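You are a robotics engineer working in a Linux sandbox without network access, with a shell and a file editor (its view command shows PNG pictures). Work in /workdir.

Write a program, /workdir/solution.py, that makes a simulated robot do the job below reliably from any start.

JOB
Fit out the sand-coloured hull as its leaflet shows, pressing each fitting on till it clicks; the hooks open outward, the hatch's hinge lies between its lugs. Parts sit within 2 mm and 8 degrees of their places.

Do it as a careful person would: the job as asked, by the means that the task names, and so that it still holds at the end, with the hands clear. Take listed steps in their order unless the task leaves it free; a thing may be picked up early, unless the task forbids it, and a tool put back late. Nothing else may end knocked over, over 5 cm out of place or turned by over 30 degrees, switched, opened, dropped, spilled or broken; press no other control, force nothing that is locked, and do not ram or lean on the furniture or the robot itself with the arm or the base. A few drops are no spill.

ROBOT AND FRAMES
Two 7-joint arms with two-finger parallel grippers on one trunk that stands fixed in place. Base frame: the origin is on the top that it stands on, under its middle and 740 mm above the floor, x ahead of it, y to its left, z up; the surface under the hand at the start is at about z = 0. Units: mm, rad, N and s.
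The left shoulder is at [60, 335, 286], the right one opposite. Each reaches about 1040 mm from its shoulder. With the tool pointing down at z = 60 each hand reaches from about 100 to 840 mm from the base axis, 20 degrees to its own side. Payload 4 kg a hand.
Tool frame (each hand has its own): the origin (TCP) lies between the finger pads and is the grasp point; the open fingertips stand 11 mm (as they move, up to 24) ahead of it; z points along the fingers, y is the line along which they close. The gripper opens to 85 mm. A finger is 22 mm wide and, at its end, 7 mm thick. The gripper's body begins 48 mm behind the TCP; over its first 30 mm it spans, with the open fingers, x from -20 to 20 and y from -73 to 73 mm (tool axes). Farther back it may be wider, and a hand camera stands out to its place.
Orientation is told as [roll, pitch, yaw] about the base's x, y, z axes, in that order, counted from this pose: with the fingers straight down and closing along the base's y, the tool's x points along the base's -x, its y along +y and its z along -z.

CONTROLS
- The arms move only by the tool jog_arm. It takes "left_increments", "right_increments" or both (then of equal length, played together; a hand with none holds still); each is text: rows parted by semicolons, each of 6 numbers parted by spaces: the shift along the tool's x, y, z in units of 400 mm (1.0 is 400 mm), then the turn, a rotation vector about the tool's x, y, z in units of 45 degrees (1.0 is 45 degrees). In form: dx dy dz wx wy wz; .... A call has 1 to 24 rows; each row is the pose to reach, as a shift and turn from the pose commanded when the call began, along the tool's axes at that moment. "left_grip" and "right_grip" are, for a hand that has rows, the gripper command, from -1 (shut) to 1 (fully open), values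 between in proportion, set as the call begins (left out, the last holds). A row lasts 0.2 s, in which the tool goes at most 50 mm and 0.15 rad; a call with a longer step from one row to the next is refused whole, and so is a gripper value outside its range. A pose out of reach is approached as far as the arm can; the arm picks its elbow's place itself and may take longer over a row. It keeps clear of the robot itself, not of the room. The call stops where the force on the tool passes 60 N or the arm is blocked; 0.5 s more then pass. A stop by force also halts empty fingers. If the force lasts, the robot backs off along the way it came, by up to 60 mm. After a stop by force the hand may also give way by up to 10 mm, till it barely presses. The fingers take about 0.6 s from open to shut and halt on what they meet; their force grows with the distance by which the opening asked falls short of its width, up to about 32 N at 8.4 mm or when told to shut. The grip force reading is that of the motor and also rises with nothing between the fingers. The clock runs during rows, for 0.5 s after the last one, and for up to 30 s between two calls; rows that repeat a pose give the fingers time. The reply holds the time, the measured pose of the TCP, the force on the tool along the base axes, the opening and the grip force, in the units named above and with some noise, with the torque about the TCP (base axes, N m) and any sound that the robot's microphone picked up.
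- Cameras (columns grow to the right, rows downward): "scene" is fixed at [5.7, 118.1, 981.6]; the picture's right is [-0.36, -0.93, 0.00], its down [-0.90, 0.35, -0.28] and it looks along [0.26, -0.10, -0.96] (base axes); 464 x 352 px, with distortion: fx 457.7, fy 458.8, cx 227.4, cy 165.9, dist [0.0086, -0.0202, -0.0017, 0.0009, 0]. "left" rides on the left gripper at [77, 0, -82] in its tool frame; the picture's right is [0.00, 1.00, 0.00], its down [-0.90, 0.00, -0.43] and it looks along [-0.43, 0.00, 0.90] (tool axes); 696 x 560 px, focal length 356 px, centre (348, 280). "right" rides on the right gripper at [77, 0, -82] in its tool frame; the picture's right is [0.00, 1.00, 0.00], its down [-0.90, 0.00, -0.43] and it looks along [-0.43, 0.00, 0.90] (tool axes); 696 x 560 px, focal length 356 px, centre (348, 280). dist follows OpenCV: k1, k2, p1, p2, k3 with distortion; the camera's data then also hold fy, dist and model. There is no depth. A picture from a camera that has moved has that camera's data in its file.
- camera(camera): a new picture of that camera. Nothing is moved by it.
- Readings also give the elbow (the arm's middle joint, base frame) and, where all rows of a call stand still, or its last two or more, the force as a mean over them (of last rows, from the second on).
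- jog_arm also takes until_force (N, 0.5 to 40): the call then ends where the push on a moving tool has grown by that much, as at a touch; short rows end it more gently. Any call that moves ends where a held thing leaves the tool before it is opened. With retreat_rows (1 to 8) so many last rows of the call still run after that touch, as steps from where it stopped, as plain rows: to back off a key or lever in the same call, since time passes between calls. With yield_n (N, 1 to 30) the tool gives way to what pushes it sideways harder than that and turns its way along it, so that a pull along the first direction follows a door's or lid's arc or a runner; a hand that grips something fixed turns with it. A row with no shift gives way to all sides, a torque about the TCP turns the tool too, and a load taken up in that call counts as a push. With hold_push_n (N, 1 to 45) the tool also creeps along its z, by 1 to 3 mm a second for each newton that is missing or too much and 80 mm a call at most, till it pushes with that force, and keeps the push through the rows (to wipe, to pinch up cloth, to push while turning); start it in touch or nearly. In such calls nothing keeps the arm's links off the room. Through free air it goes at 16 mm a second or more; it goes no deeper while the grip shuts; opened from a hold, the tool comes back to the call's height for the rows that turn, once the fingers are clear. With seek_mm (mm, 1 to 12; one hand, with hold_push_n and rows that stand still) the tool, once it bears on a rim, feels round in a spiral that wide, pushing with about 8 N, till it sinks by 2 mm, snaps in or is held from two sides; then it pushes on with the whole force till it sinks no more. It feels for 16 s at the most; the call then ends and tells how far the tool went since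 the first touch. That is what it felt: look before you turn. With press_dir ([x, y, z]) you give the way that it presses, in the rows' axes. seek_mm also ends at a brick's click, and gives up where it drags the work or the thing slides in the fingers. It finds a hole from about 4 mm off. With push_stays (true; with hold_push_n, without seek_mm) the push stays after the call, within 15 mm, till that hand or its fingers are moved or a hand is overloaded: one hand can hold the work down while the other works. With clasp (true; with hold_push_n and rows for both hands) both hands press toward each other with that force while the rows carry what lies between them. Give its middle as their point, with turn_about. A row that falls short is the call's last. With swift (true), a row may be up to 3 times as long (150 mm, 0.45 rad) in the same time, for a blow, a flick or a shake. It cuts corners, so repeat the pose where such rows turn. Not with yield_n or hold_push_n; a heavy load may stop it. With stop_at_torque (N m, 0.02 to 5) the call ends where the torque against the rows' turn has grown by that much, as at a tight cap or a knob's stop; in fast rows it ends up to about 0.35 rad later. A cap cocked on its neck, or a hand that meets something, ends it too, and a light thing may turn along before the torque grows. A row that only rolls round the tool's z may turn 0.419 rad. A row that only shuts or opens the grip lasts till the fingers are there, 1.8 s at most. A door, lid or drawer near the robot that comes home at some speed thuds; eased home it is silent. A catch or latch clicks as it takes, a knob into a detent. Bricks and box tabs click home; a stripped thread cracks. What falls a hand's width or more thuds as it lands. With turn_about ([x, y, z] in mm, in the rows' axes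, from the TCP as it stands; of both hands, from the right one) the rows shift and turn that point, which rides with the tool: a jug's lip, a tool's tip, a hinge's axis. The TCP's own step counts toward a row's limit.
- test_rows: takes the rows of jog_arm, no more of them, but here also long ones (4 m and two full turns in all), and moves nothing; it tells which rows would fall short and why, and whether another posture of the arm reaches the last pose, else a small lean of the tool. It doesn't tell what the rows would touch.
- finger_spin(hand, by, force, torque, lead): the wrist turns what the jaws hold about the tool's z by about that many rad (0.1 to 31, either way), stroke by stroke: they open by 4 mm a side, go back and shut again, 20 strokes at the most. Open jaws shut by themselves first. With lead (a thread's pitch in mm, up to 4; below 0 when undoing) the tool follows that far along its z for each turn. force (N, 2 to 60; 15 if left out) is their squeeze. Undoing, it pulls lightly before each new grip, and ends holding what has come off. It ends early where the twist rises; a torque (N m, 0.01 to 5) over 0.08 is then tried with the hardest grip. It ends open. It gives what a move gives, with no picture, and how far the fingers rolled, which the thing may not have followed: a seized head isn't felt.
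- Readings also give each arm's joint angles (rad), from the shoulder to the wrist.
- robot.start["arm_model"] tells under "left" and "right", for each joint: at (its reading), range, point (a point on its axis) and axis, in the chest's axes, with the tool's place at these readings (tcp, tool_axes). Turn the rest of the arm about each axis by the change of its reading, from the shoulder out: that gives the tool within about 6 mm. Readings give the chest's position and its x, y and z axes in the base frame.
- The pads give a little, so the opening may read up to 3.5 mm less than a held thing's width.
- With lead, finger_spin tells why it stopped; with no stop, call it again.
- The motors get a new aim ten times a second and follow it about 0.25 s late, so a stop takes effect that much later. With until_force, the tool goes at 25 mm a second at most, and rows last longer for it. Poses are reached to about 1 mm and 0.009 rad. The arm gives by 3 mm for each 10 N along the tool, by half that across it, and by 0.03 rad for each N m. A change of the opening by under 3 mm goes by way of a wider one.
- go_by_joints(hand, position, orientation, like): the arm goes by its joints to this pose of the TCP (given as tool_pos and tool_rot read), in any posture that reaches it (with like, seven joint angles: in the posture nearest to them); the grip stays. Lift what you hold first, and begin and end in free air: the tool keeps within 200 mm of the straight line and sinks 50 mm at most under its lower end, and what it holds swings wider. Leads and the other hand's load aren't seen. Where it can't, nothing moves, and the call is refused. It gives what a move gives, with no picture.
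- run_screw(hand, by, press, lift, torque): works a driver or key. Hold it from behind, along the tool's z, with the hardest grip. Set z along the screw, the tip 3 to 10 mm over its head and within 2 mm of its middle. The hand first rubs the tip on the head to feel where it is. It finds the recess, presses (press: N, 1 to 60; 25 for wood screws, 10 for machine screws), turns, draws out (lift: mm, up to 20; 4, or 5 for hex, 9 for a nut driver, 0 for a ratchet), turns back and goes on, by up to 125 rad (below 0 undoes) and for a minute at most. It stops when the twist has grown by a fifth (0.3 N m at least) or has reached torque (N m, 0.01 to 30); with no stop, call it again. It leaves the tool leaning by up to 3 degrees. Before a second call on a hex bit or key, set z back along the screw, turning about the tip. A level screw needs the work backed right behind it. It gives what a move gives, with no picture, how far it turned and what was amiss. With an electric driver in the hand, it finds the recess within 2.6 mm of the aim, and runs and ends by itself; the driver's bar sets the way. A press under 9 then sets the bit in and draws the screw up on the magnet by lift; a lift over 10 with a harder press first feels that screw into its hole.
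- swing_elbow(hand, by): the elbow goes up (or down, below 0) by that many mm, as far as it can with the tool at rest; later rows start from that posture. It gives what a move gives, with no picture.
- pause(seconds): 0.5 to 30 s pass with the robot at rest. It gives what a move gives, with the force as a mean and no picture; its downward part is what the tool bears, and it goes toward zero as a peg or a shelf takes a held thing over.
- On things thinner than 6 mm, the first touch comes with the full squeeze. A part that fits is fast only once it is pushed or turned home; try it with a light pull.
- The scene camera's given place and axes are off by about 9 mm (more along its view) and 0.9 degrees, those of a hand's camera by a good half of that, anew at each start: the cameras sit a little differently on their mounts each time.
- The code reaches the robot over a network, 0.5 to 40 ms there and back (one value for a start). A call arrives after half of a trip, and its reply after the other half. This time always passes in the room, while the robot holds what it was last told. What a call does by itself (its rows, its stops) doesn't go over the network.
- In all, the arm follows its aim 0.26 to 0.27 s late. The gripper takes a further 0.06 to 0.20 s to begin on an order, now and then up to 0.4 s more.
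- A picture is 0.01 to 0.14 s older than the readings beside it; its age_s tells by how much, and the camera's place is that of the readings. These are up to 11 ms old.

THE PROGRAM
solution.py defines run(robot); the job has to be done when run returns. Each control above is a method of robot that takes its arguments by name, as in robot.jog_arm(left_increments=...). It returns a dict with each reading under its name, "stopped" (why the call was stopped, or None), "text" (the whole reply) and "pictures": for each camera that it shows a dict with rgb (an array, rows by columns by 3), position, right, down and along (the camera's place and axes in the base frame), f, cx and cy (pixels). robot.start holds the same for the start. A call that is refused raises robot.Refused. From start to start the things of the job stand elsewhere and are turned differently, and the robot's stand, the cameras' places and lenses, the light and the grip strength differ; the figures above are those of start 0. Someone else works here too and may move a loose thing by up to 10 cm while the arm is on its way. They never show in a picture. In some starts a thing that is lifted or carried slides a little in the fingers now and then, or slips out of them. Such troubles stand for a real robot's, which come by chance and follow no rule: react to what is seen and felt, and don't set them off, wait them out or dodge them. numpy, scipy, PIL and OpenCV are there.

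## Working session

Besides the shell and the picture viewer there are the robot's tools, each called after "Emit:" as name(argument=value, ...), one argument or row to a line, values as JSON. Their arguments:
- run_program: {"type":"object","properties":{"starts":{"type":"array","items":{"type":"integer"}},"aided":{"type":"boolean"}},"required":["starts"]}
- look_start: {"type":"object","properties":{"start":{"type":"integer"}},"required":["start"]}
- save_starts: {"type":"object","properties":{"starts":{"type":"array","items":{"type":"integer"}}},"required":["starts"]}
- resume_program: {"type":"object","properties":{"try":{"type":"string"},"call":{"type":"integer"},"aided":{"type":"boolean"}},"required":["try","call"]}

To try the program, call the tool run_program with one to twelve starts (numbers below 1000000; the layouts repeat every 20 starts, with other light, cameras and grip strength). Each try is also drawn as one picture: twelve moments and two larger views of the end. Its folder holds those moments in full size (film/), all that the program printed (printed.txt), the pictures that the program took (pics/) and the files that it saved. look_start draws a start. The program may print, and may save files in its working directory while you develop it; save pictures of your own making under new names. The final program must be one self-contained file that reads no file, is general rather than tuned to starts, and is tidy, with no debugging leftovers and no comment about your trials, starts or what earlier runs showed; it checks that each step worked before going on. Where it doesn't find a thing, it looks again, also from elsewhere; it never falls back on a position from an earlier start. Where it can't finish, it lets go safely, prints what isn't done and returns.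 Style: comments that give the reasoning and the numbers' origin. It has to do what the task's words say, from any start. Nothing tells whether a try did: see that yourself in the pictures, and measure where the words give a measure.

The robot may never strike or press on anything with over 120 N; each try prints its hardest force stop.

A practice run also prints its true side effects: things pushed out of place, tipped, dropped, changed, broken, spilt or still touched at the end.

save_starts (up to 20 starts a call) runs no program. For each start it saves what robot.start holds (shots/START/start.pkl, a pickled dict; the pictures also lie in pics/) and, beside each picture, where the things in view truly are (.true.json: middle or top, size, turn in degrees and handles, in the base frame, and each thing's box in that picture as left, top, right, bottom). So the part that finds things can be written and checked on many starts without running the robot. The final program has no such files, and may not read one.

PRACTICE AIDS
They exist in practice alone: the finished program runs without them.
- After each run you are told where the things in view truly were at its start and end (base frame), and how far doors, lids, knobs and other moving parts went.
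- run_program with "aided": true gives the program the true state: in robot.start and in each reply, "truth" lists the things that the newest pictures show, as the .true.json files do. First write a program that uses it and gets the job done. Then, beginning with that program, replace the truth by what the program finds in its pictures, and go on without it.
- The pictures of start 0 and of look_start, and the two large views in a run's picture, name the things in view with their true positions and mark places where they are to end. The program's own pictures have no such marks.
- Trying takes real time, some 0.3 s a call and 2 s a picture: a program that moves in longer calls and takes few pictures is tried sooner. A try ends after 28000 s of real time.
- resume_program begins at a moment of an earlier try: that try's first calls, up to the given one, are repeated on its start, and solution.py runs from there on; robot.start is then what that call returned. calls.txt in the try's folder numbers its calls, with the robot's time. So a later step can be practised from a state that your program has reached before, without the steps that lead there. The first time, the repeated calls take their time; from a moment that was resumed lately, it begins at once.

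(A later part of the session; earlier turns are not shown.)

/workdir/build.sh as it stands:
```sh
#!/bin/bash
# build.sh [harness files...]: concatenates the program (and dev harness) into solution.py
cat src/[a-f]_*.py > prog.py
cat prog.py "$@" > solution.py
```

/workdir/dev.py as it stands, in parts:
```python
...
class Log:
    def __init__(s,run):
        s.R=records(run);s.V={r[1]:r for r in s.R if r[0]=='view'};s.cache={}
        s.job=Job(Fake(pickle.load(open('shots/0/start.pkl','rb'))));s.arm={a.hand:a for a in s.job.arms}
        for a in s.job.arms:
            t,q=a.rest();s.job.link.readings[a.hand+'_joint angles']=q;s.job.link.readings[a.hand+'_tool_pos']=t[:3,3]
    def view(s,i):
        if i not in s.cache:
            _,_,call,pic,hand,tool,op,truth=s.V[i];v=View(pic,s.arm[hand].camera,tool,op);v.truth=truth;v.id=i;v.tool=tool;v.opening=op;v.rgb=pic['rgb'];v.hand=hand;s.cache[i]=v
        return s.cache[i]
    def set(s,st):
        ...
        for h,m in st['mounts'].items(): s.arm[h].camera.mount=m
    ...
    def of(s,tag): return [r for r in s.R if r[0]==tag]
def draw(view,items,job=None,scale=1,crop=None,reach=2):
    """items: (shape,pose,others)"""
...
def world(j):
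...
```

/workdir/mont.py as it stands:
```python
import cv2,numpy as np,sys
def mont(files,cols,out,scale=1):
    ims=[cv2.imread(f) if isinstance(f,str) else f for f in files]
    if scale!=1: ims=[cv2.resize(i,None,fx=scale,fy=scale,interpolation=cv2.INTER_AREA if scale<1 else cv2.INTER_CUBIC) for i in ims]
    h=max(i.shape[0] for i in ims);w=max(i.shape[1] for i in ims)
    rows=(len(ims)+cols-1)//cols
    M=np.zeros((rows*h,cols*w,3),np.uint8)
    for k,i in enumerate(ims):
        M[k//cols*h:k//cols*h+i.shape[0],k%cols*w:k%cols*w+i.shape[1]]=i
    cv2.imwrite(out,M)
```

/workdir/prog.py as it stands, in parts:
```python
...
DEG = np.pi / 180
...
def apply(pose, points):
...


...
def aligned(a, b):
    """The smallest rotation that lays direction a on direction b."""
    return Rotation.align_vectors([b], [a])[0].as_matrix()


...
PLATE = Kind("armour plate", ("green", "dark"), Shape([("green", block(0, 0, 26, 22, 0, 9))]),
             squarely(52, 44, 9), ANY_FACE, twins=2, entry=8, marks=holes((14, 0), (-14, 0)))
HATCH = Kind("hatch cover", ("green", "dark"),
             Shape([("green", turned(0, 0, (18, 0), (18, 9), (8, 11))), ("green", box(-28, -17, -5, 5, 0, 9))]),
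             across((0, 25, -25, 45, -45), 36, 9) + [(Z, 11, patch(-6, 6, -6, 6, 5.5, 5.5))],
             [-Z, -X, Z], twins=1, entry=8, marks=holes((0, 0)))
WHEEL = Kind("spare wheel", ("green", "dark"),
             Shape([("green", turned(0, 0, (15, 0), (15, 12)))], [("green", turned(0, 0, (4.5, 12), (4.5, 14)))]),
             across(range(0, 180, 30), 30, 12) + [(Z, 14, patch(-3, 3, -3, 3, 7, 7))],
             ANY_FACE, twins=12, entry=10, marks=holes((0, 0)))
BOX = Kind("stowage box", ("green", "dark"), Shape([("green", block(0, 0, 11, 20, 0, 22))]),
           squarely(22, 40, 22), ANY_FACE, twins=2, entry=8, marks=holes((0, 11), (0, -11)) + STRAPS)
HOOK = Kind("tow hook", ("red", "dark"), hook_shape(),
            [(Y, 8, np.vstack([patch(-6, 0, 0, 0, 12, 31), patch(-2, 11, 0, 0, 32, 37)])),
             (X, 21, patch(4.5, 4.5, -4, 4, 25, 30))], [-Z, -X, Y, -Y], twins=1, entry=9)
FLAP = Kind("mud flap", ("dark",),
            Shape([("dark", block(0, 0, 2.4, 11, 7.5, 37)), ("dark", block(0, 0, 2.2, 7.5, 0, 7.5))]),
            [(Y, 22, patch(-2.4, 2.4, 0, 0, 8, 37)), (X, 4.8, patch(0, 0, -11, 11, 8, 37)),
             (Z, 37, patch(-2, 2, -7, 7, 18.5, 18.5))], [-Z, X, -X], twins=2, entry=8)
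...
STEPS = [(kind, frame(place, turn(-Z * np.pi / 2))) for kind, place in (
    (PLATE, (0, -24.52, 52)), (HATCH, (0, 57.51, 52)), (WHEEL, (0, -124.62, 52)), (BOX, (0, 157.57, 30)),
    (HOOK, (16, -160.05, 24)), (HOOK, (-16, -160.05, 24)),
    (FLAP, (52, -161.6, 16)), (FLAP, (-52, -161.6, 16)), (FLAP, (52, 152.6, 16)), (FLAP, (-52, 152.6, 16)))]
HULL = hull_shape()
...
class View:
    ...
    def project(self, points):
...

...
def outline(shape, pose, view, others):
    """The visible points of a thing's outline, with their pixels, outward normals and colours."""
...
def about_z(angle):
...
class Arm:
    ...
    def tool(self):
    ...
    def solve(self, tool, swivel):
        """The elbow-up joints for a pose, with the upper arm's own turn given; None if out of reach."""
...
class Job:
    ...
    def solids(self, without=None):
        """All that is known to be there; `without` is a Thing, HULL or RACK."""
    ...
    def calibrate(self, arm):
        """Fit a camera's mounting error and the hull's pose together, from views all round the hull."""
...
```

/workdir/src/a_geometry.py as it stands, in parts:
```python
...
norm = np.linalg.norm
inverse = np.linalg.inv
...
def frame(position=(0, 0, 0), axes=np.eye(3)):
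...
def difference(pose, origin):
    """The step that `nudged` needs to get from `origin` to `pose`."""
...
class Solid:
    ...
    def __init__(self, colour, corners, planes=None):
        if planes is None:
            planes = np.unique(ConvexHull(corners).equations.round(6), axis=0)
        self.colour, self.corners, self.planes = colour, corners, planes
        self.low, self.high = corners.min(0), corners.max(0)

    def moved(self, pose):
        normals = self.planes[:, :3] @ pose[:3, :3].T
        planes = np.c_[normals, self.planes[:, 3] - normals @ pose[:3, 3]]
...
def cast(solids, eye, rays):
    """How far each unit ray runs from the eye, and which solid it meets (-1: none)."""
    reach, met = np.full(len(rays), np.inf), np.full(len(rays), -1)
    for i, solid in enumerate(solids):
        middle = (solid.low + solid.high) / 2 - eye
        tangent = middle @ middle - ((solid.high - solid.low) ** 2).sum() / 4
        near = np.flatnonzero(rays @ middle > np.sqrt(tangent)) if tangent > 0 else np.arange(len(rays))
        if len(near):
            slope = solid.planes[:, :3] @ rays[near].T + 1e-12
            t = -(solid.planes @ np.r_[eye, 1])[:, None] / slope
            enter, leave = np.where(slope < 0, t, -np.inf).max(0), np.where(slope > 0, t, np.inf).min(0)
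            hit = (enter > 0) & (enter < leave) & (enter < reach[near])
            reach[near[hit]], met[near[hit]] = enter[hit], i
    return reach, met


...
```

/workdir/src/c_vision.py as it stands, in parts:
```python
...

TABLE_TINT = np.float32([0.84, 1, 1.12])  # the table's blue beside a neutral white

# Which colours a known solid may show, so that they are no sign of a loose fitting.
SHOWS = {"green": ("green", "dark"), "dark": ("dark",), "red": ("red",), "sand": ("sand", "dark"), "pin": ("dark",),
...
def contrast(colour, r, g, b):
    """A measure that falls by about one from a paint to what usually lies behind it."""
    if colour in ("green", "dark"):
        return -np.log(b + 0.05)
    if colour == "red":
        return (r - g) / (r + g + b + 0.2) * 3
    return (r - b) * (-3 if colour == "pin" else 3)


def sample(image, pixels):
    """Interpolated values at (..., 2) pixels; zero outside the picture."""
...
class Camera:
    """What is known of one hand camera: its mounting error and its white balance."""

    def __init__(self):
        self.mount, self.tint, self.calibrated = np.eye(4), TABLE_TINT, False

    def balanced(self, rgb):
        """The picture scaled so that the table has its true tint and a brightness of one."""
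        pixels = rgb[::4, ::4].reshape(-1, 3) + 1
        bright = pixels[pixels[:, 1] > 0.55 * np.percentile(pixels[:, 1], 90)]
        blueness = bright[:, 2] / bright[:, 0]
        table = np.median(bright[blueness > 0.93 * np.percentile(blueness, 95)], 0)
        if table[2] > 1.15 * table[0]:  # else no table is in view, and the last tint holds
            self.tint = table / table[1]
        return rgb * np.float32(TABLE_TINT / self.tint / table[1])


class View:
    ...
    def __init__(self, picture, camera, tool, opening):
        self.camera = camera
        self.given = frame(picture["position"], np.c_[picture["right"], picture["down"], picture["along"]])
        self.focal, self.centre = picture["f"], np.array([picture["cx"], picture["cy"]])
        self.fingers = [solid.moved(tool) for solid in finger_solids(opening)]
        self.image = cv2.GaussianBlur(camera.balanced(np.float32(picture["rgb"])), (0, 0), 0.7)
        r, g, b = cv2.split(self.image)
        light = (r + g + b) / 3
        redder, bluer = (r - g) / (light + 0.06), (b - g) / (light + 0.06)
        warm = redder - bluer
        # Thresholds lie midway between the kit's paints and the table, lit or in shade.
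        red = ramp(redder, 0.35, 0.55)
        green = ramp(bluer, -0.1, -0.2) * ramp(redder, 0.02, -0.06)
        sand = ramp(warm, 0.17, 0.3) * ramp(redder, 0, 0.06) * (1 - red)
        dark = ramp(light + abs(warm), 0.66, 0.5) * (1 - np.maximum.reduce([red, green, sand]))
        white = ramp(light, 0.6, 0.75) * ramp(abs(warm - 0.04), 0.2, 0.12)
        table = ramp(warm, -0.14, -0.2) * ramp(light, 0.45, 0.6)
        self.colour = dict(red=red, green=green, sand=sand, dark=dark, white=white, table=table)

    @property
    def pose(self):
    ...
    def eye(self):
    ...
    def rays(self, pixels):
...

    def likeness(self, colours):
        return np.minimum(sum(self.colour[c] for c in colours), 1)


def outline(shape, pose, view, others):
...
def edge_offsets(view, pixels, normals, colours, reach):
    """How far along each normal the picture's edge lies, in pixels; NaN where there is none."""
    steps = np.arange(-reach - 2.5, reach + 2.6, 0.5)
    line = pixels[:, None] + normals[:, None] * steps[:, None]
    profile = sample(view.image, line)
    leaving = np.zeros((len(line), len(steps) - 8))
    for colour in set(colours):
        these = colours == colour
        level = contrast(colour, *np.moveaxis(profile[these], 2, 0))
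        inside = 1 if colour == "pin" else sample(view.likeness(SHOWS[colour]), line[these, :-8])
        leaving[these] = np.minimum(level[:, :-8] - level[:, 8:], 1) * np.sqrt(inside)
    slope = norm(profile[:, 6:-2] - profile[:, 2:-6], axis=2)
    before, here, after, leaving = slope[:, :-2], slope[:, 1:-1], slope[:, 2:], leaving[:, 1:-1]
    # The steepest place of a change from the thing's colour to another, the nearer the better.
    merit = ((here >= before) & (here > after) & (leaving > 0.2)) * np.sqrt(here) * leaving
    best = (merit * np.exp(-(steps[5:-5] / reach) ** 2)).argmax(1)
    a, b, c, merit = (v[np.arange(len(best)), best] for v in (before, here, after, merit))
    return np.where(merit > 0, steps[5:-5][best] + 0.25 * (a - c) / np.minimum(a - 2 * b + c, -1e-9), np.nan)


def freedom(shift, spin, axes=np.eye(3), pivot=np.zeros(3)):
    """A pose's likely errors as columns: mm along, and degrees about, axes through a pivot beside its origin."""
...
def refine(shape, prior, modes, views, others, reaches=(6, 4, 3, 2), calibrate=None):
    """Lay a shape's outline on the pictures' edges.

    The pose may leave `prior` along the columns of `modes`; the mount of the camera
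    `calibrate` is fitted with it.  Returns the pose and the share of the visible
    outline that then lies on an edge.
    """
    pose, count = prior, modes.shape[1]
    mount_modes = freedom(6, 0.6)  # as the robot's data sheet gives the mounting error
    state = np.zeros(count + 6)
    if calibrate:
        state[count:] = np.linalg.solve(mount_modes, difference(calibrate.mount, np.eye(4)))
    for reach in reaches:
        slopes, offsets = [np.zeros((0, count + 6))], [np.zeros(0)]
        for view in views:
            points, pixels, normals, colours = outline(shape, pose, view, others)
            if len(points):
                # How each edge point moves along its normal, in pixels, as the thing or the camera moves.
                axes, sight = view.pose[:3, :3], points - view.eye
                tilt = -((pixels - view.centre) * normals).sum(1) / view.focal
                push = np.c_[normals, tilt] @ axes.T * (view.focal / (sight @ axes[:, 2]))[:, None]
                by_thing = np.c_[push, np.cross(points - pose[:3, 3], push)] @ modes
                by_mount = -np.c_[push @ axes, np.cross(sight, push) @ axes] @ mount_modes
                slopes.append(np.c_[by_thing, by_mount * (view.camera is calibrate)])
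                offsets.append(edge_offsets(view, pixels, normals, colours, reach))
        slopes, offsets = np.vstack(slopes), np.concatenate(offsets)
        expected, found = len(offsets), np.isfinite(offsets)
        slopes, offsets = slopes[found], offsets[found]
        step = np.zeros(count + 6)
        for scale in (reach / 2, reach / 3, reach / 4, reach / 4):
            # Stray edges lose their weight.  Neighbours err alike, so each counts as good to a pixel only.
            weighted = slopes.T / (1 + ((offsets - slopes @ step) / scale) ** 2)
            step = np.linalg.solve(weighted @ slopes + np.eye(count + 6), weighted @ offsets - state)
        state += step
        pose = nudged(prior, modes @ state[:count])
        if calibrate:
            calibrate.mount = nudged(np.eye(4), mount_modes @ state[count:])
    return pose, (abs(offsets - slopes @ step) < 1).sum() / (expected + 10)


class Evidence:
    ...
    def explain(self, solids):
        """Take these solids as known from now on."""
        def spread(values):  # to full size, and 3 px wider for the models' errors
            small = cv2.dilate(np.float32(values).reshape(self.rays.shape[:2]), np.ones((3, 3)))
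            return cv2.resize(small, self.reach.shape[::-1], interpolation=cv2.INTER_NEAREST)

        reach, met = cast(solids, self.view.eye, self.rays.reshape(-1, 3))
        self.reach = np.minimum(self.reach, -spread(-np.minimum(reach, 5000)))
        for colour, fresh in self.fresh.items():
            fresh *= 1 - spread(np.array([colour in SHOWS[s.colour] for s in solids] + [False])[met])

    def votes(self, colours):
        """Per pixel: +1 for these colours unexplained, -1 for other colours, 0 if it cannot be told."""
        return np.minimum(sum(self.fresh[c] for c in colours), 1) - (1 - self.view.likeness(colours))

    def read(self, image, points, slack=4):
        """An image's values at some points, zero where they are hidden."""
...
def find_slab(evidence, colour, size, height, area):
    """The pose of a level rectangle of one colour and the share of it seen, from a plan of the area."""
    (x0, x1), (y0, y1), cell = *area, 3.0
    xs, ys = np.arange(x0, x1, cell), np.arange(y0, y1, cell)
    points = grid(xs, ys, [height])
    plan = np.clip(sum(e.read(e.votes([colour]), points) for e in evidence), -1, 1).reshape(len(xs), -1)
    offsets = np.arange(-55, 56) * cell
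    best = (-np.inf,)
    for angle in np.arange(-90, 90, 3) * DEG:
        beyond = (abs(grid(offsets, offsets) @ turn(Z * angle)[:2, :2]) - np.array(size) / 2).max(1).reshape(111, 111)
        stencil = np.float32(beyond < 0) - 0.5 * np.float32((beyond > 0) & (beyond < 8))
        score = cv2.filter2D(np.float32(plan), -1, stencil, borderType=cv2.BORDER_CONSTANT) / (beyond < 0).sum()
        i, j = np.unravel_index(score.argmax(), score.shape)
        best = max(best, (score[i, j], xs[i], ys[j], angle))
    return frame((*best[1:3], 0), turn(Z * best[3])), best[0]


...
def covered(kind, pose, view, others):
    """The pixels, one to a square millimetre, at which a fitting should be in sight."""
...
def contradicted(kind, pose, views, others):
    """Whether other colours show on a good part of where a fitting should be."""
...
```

View /workdir/v/a.png

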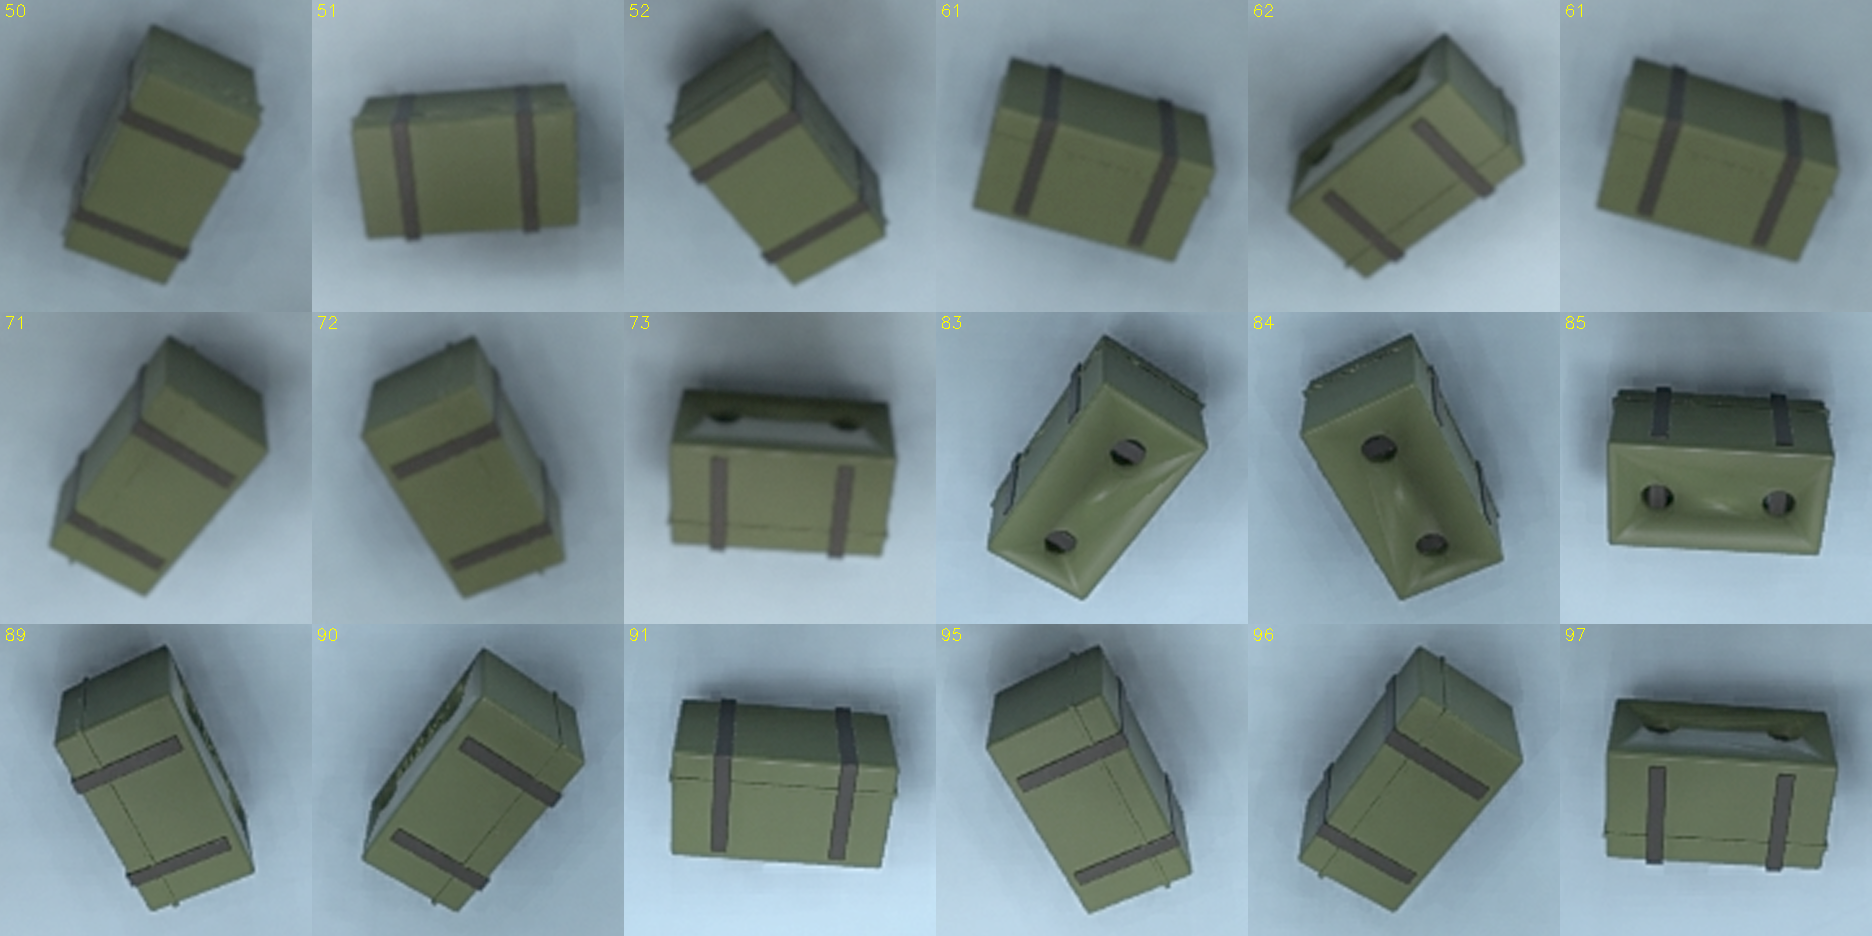

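```bash
cd /workdir; python - <<'E'
from dev import *
L=Log('017');ims=[]
S={r[1][0]:r for r in L.of('studied')}
j=L.set(S[103][2])
for i in (103,104,105):
    v=L.view(i);im=draw(v,world(j),scale=3.2,crop=([290,165,20],98));ims.append((255*(im/255.)**.7).astype(np.uint8))
j=L.set(S[119][2])
for i in (119,120,121):
    v=L.view(i);im=draw(v,world(j),scale=3.2,crop=([286,215,20],98));ims.append((255*(im/255.)**.7).astype(np.uint8))
mont(ims,3,'v/a.png')
E
```

```text
(no output)
```

View /workdir/v/a.png

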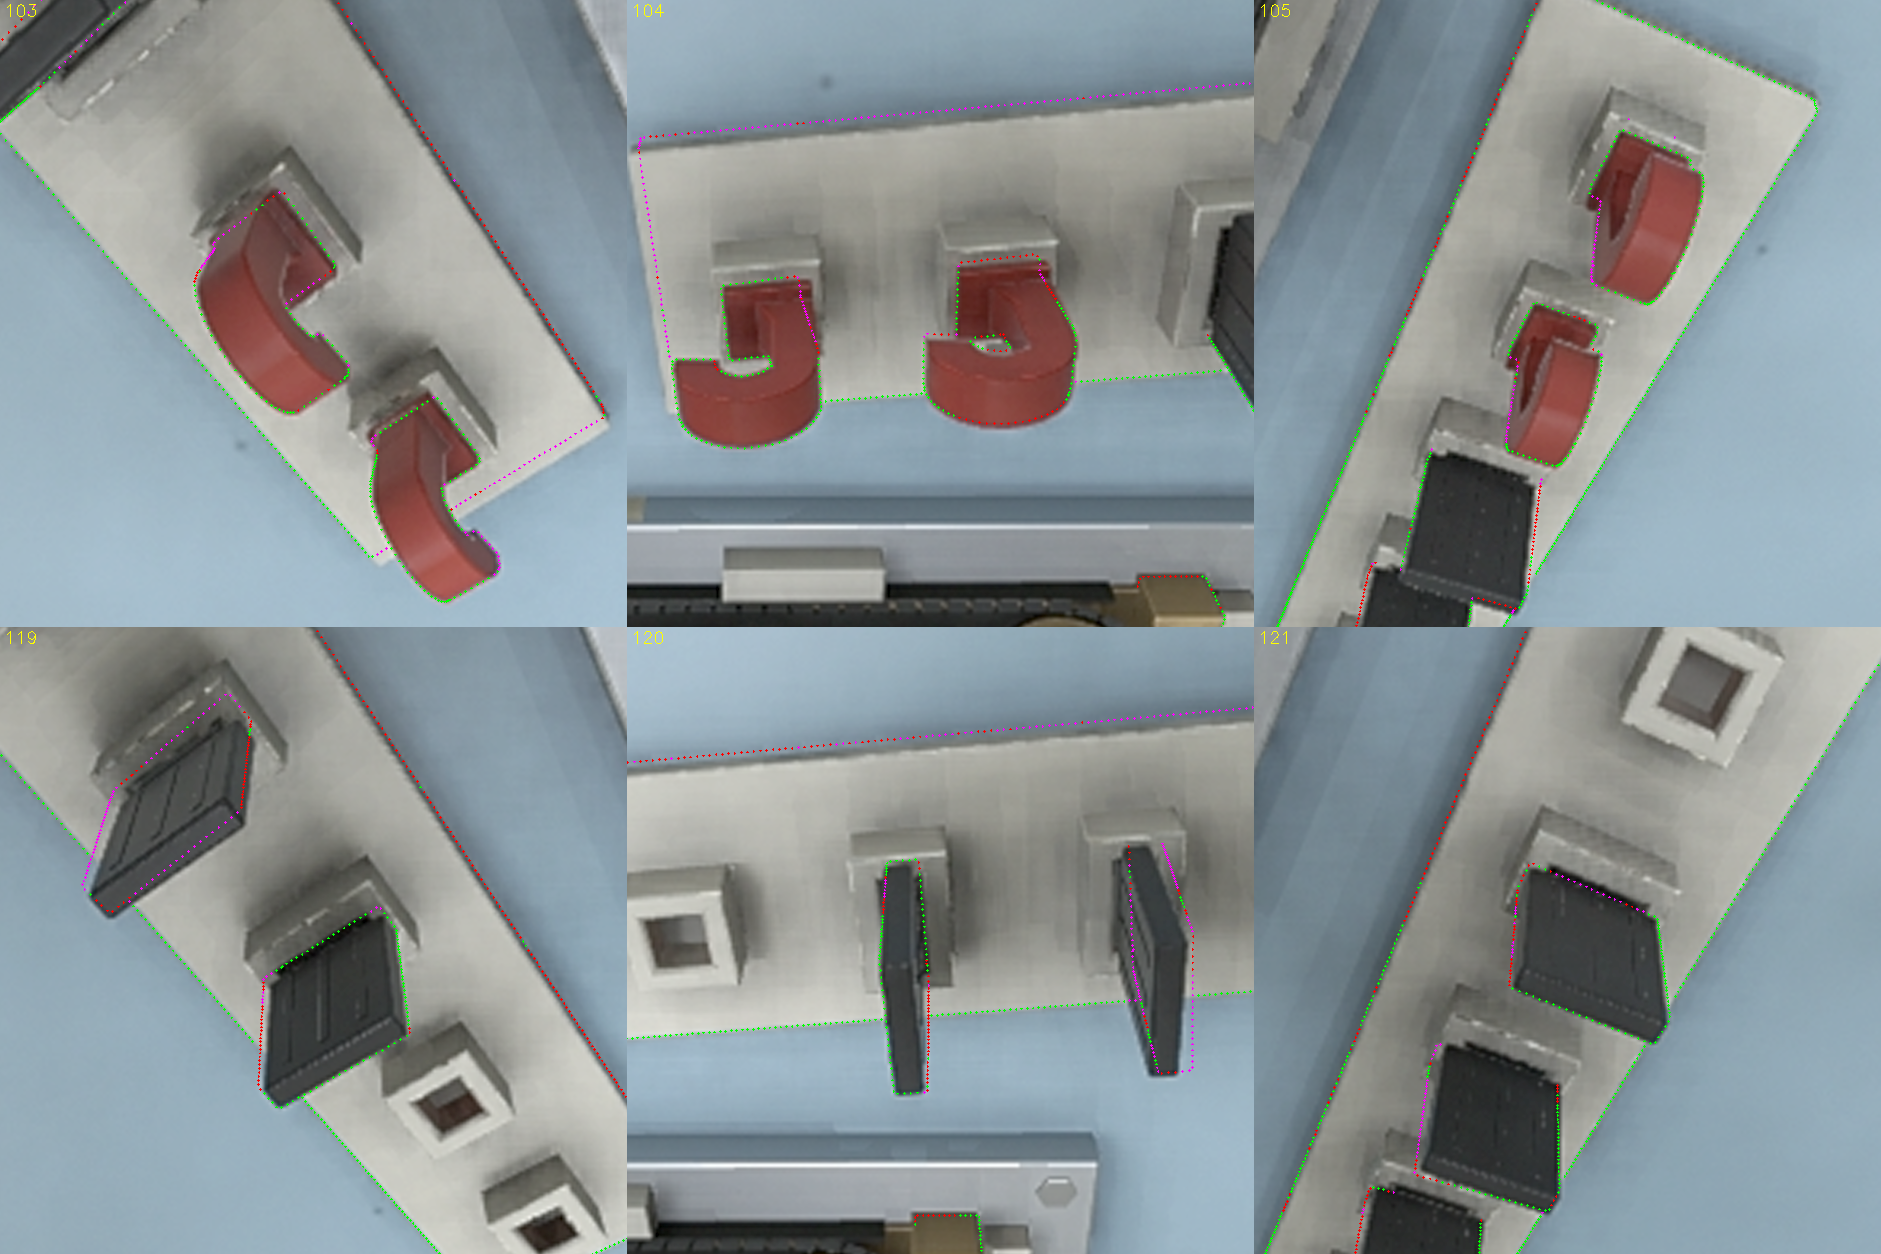

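```bash
cd /workdir; cp -r src v/src_017; python - <<'E'
import re
def sub(f,a,b,n=1):
    s=open(f).read();assert s.count(a)>=1,(f,a);open(f,'w').write(s.replace(a,b) if n==0 else s.replace(a,b,n))
A='src/a_geometry.py';C='src/c_vision.py'
sub(A,'''        self.low, self.high = corners.min(0), corners.max(0)

    def moved''','''        self.low, self.high = corners.min(0), corners.max(0)
        self.ball = (*(self.low + self.high) / 2, norm(self.high - self.low) / 2)

    def moved''')
sub(A,'''    for i, solid in enumerate(solids):
        middle = (solid.low + solid.high) / 2 - eye
        tangent = middle @ middle - ((solid.high - solid.low) ** 2).sum() / 4
        near = np.flatnonzero(rays @ middle > np.sqrt(tangent)) if tangent > 0 else np.arange(len(rays))
        if len(near):
            slope = solid.planes[:, :3] @ rays[near].T + 1e-12
            t = -(solid.planes @ np.r_[eye, 1])[:, None] / slope
            enter, leave = np.where(slope < 0, t, -np.inf).max(0), np.where(slope > 0, t, np.inf).min(0)
            hit = (enter > 0) & (enter < leave) & (enter < reach[near])
            reach[near[hit]], met[near[hit]] = enter[hit], i
    return reach, met
''','''    spheres = np.array([solid.ball for solid in solids]) - [*eye, 0]
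    tangent = (spheres[:, :3] ** 2).sum(1) - spheres[:, 3] ** 2
    grazed = spheres[:, :3] @ rays.T > np.where(tangent > 0, np.sqrt(abs(tangent)), -np.inf)[:, None]
    for i in np.flatnonzero(grazed.any(1)):  # only rays through a solid's bounding sphere need its planes
        near, planes = np.flatnonzero(grazed[i]), solids[i].planes
        slope = planes[:, :3] @ rays[near].T + 1e-12
        t = -(planes[:, :3] @ eye + planes[:, 3])[:, None] / slope
        enter, leave = np.where(slope < 0, t, -np.inf).max(0), np.where(slope > 0, t, np.inf).min(0)
        hit = (enter > 0) & (enter < leave) & (enter < reach[near])
        reach[near[hit]], met[near[hit]] = enter[hit], i
    return reach, met
''')
sub(C,'''    """A measure that falls by about one from a paint to what usually lies behind it."""
    if colour in ("green", "dark"):
        return -np.log(b + 0.05)
    if colour == "red":
        return (r - g) / (r + g + b + 0.2) * 3
    return (r - b) * (-3 if colour == "pin" else 3)
''','''    """Measures of which one falls by about one from a paint to what usually lies behind it."""
    redness = (r - g) / (r + g + b + 0.2)
    if colour in ("green", "dark"):
        return np.array([-np.log(b + 0.05), -6 * redness])  # against the table, against shaded sand
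    if colour == "red":
        return np.array([3 * redness])
    return np.array([(r - b) * (-3 if colour == "pin" else 3)])
''')
sub(C,"np.minimum(level[:, :-8] - level[:, 8:], 1) * np.sqrt(inside)","np.minimum((level[..., :-8] - level[..., 8:]).max(0), 1) * np.sqrt(inside)")
sub(C,'''    """What is known of one hand camera: its mounting error and its white balance."""

    def __init__(self):
        self.mount, self.tint, self.calibrated = np.eye(4), TABLE_TINT, False
''','''    """What is known of one hand camera: its given place on the tool, its mounting error, its white balance."""

    def __init__(self):
        self.given, self.mount, self.tint, self.calibrated = None, np.eye(4), TABLE_TINT, False
''')
sub(C,'''        self.camera = camera
        self.given = frame(picture["position"], np.c_[picture["right"], picture["down"], picture["along"]])
''','''        # A picture's own place and the tool's reading scatter apart by half a millimetre.  Going by
        # the tool alone keeps what is seen in the same frame as what the arm is told.
        if camera.given is None:
            axes = Rotation.from_matrix(np.c_[picture["right"], picture["down"], picture["along"]]).as_matrix()
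            camera.given = inverse(tool) @ frame(picture["position"], axes)
        self.camera, self.given = camera, tool @ camera.given
''')
sub(C,'''        self.colour = dict(red=red, green=green, sand=sand, dark=dark, white=white, table=table)
''','''        self.colour = dict(red=red, green=green, sand=sand, dark=dark, white=white, table=table)
        self.likeness = functools.cache(lambda colours, maps=self.colour: np.minimum(sum(maps[c] for c in colours), 1))
''')
sub(C,'''
    def likeness(self, colours):
        return np.minimum(sum(self.colour[c] for c in colours), 1)
''','')
sub(C,'''    pose, count = prior, modes.shape[1]
    mount_modes = freedom(6, 0.6)  # as the robot's data sheet gives the mounting error
    state = np.zeros(count + 6)
    if calibrate:
        state[count:] = np.linalg.solve(mount_modes, difference(calibrate.mount, np.eye(4)))
    for reach in reaches:
        slopes, offsets = [np.zeros((0, count + 6))], [np.zeros(0)]
''','''    pose, count = prior, modes.shape[1]
    mount_modes = freedom(6, 0.6)  # as the robot's data sheet gives the mounting error
    state = np.zeros(count + 7)  # the pose, the mount, and how far blur shifts all edges outward
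    if calibrate:
        state[count:-1] = np.linalg.solve(mount_modes, difference(calibrate.mount, np.eye(4)))
    for reach in reaches:
        slopes, offsets = [np.zeros((0, len(state)))], [np.zeros(0)]
''')
sub(C,'''                slopes.append(np.c_[by_thing, by_mount * (view.camera is calibrate)])
                offsets.append(edge_offsets(view, pixels, normals, colours, reach))
''','''                by_blur = np.where(colours == "pin", -BLUR, BLUR)  # pins are the dark side of the hull's edges
                slopes.append(np.c_[by_thing, by_mount * (view.camera is calibrate), by_blur])
                offsets.append(edge_offsets(view, pixels, normals, colours, reach) - by_blur * state[-1])
''')
sub(C,'''        step = np.zeros(count + 6)
''','''        step = np.zeros(len(state))
''')
sub(C,"np.eye(count + 6), weighted","np.eye(len(state)), weighted")
sub(C,"mount_modes @ state[count:])","mount_modes @ state[count:-1])")
sub(C,'''TABLE_TINT = np.float32([0.84, 1, 1.12])  # the table's blue beside a neutral white
''','''TABLE_TINT = np.float32([0.84, 1, 1.12])  # the table's blue beside a neutral white
BLUR = 0.3  # pixels by which a soft lens lets the bright side of an edge eat into the dark one
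''')
sub(C,'''        for colour, fresh in self.fresh.items():
''','''        self.votes = functools.cache(self.count)
        for colour, fresh in self.fresh.items():
''')
sub(C,"    def votes(self, colours):","    def count(self, colours):")
sub(C,"e.votes([colour])","e.votes((colour,))")
E
./build.sh; cat >> dev.py <<'E'
def recal(L):
    """recalibrate both cameras from the log's calibration views, with the present code"""
    out={}
    for (_,a,s0),(_,b,s1) in zip(L.of('calibrate'),L.of('calibrated')):
        V=[L.view(i) for i in range(a,b)];cam=V[0].camera;cam.mount=s1['mounts'][V[0].hand]
        p,m=refine(HULL,s1['hull'],freedom((2,2,.5),(.1,.1,1)),V,[],(4,3,2,2),cam);out[V[0].hand]=cam.mount
    for r in L.R:
        if isinstance(r[-1],dict) and 'mounts' in r[-1]: r[-1]['mounts'].update(out)
    return out
E
sed -i 's/for a in s.job.arms:$/for i in (0,1): s.view(i)\n        for a in s.job.arms:/' dev.py
python - <<'E'
from dev import *
L=Log('017')
for h,m in recal(L).items(): print(h,difference(m,np.eye(4))*[1,1,1,1e3,1e3,1e3])
ims=[]
for _,vs,area,st in L.of('study')[1:14]:
    j=L.set(st);V=[L.view(i) for i in vs]
    for t in j.loose:
        if contradicted(t.kind,t.pose,V,j.solids(t)):
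            for v in V:
                px=covered(t.kind,t.pose,v,j.solids(t))
                if len(px):
                    print(v.id,t.kind.name,len(px),sample(v.likeness(t.kind.colours),px).mean().round(2),norm(v.eye-t.middle).round())
                    ims.append(draw(v,[(t.kind.shape,t.pose,j.solids(t))],scale=2.5,crop=(t.middle,45)))
mont(ims[:16],8,'v/a.png')
E
```

```text
left [ 3.77 -1.8   2.45  2.35 -5.89 -9.17]
right [-1.72 -0.48  6.77  3.27  3.34 -1.46]
16 spare wheel 133 0.44 495.0
28 mud flap 111 0.56 429.0
34 stowage box 188 0.61 330.0
34 tow hook 65 0.03 404.0
50 mud flap 108 0.47 372.0
```

View /workdir/v/a.png

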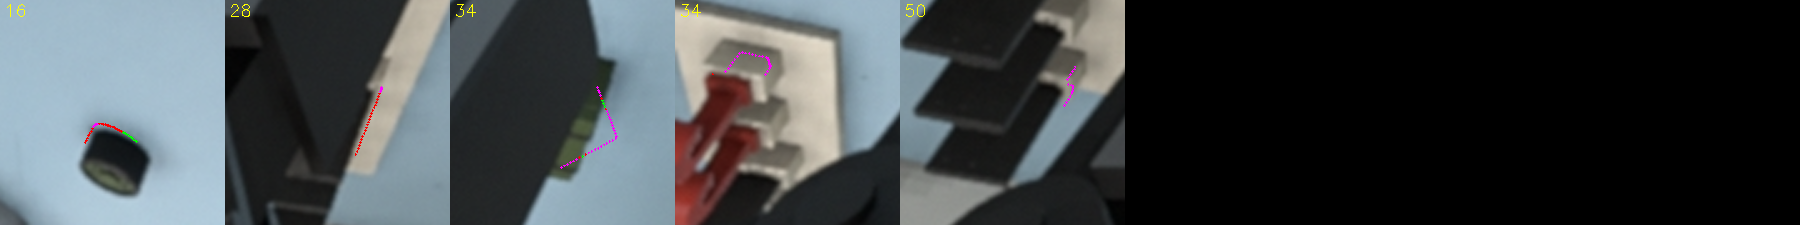

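```bash
cd /workdir; cat > dims.py <<'E'
from dev import *
def outline_idx(shape,pose,view,others):
    P,u,n,c=outline(shape,pose,view,others)
    if not len(P): return None
    from scipy.spatial import cKDTree
    if not hasattr(shape,'tree'): shape.tree=cKDTree(shape.spots)
    return P,u,n,c,shape.tree.query(apply(inverse(pose),P))[1]
def fit(shape,inst,group,reach=3,prior=.5,fixed=()):
    """inst: (pose,modes,views,others).  group(owner,normal)->name or None.  Prints outward displacement of each face group."""
    rows=[];names={};cols=0;blocks=[]
    for pose,modes,views,others in inst:
        pose=refine(shape,pose,modes,views,others,(5,3,2))[0]
        for v in views:
            o=outline_idx(shape,pose,v,others)
            if o is None: continue
            P,u,n,c,idx=o;d=edge_offsets(v,u,n,c,reach)
            axes,sight=v.pose[:3,:3],P-v.eye;tilt=-((u-v.centre)*n).sum(1)/v.focal
            push=np.c_[n,tilt]@axes.T*(v.focal/(sight@axes[:,2]))[:,None];J=np.c_[push,np.cross(P-pose[:3,3],push)]@modes
            pl=push@pose[:3,:3]
            for k in np.flatnonzero(np.isfinite(d)):
                f1,f2=shape.face1[idx[k]],shape.face2[idx[k]];ab=np.linalg.lstsq(np.c_[f1,f2],pl[k],rcond=None)[0];e={}
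                for f,w in zip((f1,f2),ab):
                    g=group(shape.owner[idx[k]],f)
                    if g and g not in fixed: i=names.setdefault(g,len(names));e[i]=e.get(i,0)+w
                rows.append((cols,J[k],e,d[k],1 if c[k]!='pin' else -1))
        cols+=modes.shape[1]
    N=len(names);A=np.zeros((len(rows),cols+N+1));b=np.array([r[3] for r in rows])
    for r,(c0,J,e,d,s) in enumerate(rows):
        A[r,c0:c0+len(J)]=J;A[r,-1]=s*.15
        for i,w in e.items(): A[r,cols+i]=w*prior
    x=np.zeros(A.shape[1])
    for s in (1.5,1,.7,.7,.7):
        W=A.T/(1+((b-A@x)/s)**2);H=W@A+np.eye(len(x));x=np.linalg.solve(H,W@b)
    sd=np.sqrt(np.diag(inverse(H)))
    print('  n',len(b),'med %.2f -> %.2f'%(np.median(abs(b)),np.median(abs(b-A@x))),'bias %.2f'%(x[-1]*.15),' '.join('%s %+.2f(%.2f)'%(g,x[cols+i]*prior,sd[cols+i]*prior) for g,i in sorted(names.items())))
def face(f):
    i=abs(f).argmax()
    return ('-','+')[int(f[i]>0)]+'xyz'[i] if abs(f[i])>.999 else None
def upright(pose,z=None):
    R=aligned(pose[:3,2],Z)@pose[:3,:3];p=pose[:3,3].copy()
    if z is not None: p[2]=z
    return frame(p,R)
E
cat > t5.py <<'E'
from dims import *
L=Log('017');recal(L)
S={r[1][0]:r for r in L.of('studied')}
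def inst(first,kind,near=None):
    _,vs,st=S[first];j=L.set(st);V=[L.view(i) for i in vs]
    t=min((t for t in j.loose if t.kind is kind),key=lambda t:sum(norm(v.project(t.middle)-[348,180]) for v in V))
    return j,t,V
flat=freedom((1,1,.3),(.1,.1,3))
def seated(num):
    out=[]
    for _,vs,name,seat,st in L.of('sits'):
        j=L.set(st);V=[L.view(i) for i in vs]
        if num in j.fitted or np.allclose(seat,STEPS[num][1]):
            j.fitted.pop(num,None);j.loose=[t for t in j.loose if norm(t.pose[:3,3]-(j.hull@STEPS[num][1])[:3,3])>6]
            out.append((j.hull@STEPS[num][1],freedom((.4,.4,.2),(.1,.1,1)),V,j.solids()))
    return out
sym=lambda f:(face(f) or '?')[1] if face(f) and face(f)[1]!='z' else face(f)
for kind,firsts,num,group in ((PLATE,[16],0,lambda o,f:sym(f)),(BOX,[50],3,lambda o,f:sym(f)),
   (HATCH,[26],1,lambda o,f:('disc'+('r' if abs(f[2])<.01 else face(f) or 'cone')) if o==0 else 'tab'+(face(f) if face(f)[1]!='y' else 'y')),
   (WHEEL,[34],2,lambda o,f:'r' if abs(f[2])<.01 else face(f))):
    I=[]
    for a in firsts:
        j,t,V=inst(a,kind);p=upright(t.pose,0)
        if kind is BOX: p=frame([178.3,56.6,0],about_z(5*DEG))
        I.append((p,flat,V,j.solids(t)))
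    print(kind.name);fit(kind.shape,I,group);fit(kind.shape,seated(num),group)
def hookg(o,f):
    if o<3: return ['peg','flange','shank'][o]+(face(f) if face(f)[1]!='y' else 'y')
    return 'bendy' if abs(f[1])>.99 else 'bend%d%s'%(o-3,'out' if f@[np.cos(np.pi-(o-2.5)*32.5*DEG),0,np.sin(np.pi-(o-2.5)*32.5*DEG)]>.8 else 'in')
I=[]
for a in (103,111):
    j,t,V=inst(a,HOOK);I.append((upright(t.pose,7),freedom((1,1,.3),(.5,.5,2)),V,[s for s in j.solids(t) if s.colour!='white']))
print('hook');fit(HOOK.shape,I,hookg,4,1.);fit(HOOK.shape,seated(4)+seated(5),hookg,4,1.)
I=[]
for a in (150,156,160,163):
    j,t,V=inst(a,FLAP);I.append((t.pose,freedom((1,1,1),(1,1,2)),V,j.solids(t)))
print('flap');fit(FLAP.shape,I,lambda o,f:['leaf','tab'][o]+sym(f))
E
python t5.py
```

```text
armour plate
  n 605 med 0.26 -> 0.25 bias 0.09 +z -0.15(0.25) -z -0.31(0.28) x -0.08(0.08) y -0.03(0.08)
  n 1382 med 0.26 -> 0.17 bias 0.14 +z +0.58(0.12) -z -0.32(0.14) x -0.30(0.06) y -0.32(0.06)
stowage box
  n 485 med 0.66 -> 0.22 bias 0.01 +z -0.16(0.26) -z -0.21(0.28) x -0.25(0.07) y -0.22(0.07)
  n 388 med 0.49 -> 0.17 bias -0.00 +z +0.31(0.19) -z -0.07(0.31) x -0.19(0.08) y -0.29(0.10)
hatch cover
  n 494 med 0.38 -> 0.30 bias -0.02 disc-z +0.04(0.26) disccone -0.03(0.23) discr -0.06(0.09) tab+z -0.33(0.29) tab-x -0.40(0.13) tab-z -0.45(0.32) taby -0.50(0.11)
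  n 661 med 0.30 -> 0.19 bias -0.12 disc-z -0.23(0.18) disccone +0.30(0.13) discr +0.05(0.06) tab+z -0.11(0.22) tab-x -0.31(0.15) tab-z -0.42(0.37) taby -0.12(0.16)
spare wheel
  n 360 med 0.40 -> 0.39 bias 0.00 +z +0.20(0.26) -z -0.01(0.28) r -0.13(0.09)
  n 502 med 0.43 -> 0.20 bias 0.07 +z +0.41(0.15) -z +0.40(0.20) r -0.07(0.08)
hook
  n 639 med 0.30 -> 0.22 bias 0.03 bend0in +0.08(0.30) bend0out -0.03(0.25) bend1in +0.07(0.32) bend1out -0.01(0.24) bend2in -0.00(0.32) bend2out +0.11(0.26) bend3in +0.24(0.35) bend3out +0.04(0.24) bend4in +0.48(0.30) bend4out -0.21(0.23) bend5in -0.51(0.28) bend5out -0.15(0.24) bendy -0.09(0.08) flange+x +1.69(0.26) flange+z +0.22(0.30) flange-x +0.00(0.26) flange-z -0.26(0.33) flangey -0.04(0.14) peg-x +0.59(0.87) peg-z -0.21(0.97) pegy -0.11(0.50) shank+x +0.18(0.50) shank+z -0.13(0.99) shank-x +0.09(0.24) shank-z -0.01(1.00) shanky +0.03(0.15)
  n 604 med 0.53 -> 0.19 bias 0.01 bend0in +0.17(0.55) bend0out +0.33(0.20) bend1in -0.48(0.38) bend1out +0.57(0.20) bend2in -0.34(0.49) bend2out +1.05(0.27) bend3in +0.09(0.67) bend3out +0.76(0.26) bend4in +0.07(0.98) bend4out +0.13(0.19) bend5in +0.07(0.63) bend5out -0.45(0.25) bendy -0.09(0.07) flange+x +1.73(0.26) flange+z +0.78(0.40) flange-x -0.19(0.24) flange-z -0.20(0.34) flangey -0.36(0.10) shank+x +0.18(0.70) shank+z +0.04(1.00) shank-x +0.37(0.38) shanky -0.24(0.21)
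flap
  n 1543 med 0.52 -> 0.29 bias -0.13 leaf+z -0.17(0.26) leaf-z +0.18(0.26) leafx -0.25(0.09) leafy -0.16(0.06) tab-z -0.34(0.26) tabx +0.04(0.13) taby -0.05(0.08)
```

```bash
cd /workdir; python - <<'E'
from dims import *
L=Log('017');recal(L);ims=[]
S={r[1][0]:r for r in L.of('studied')}
def g(im): return (255*(im/255.)**.6).astype(np.uint8)
j=L.set(S[34][2]);t=[t for t in j.loose if t.kind is WHEEL][0];V=[L.view(i) for i in (34,35,36)]
p=refine(WHEEL.shape,upright(t.pose,0),freedom((1,1,.1),.1),V,[])[0]
for v in V[:2]: ims.append(g(draw(v,[(WHEEL.shape,p,[])],scale=5,crop=(t.middle,46))))
j=L.set(S[150][2]);t=[t for t in j.loose if t.kind is FLAP and t.middle[2]<10][0];V=[L.view(i) for i in (150,151,152)]
p=refine(FLAP.shape,t.pose,freedom(1,2),V,[])[0]
for v in V[:2]: ims.append(g(draw(v,[(FLAP.shape,p,[])],scale=5,crop=(t.middle,46))))
for _,i,st in L.of('measure'):
    if i in (107,108,123,148):
        j=L.set(st);v=L.view(i);k,h=j.carrying
        p=refine(k.shape,v.tool@h,freedom(2,4),[v],j.solids())[0]
        ims.append(g(draw(v,[(k.shape,p,j.solids())],scale=3.6,crop=(apply(p,k.shape.middle),64))))
mont(ims,4,'v/a.png')
E
```

```text
(no output)
```

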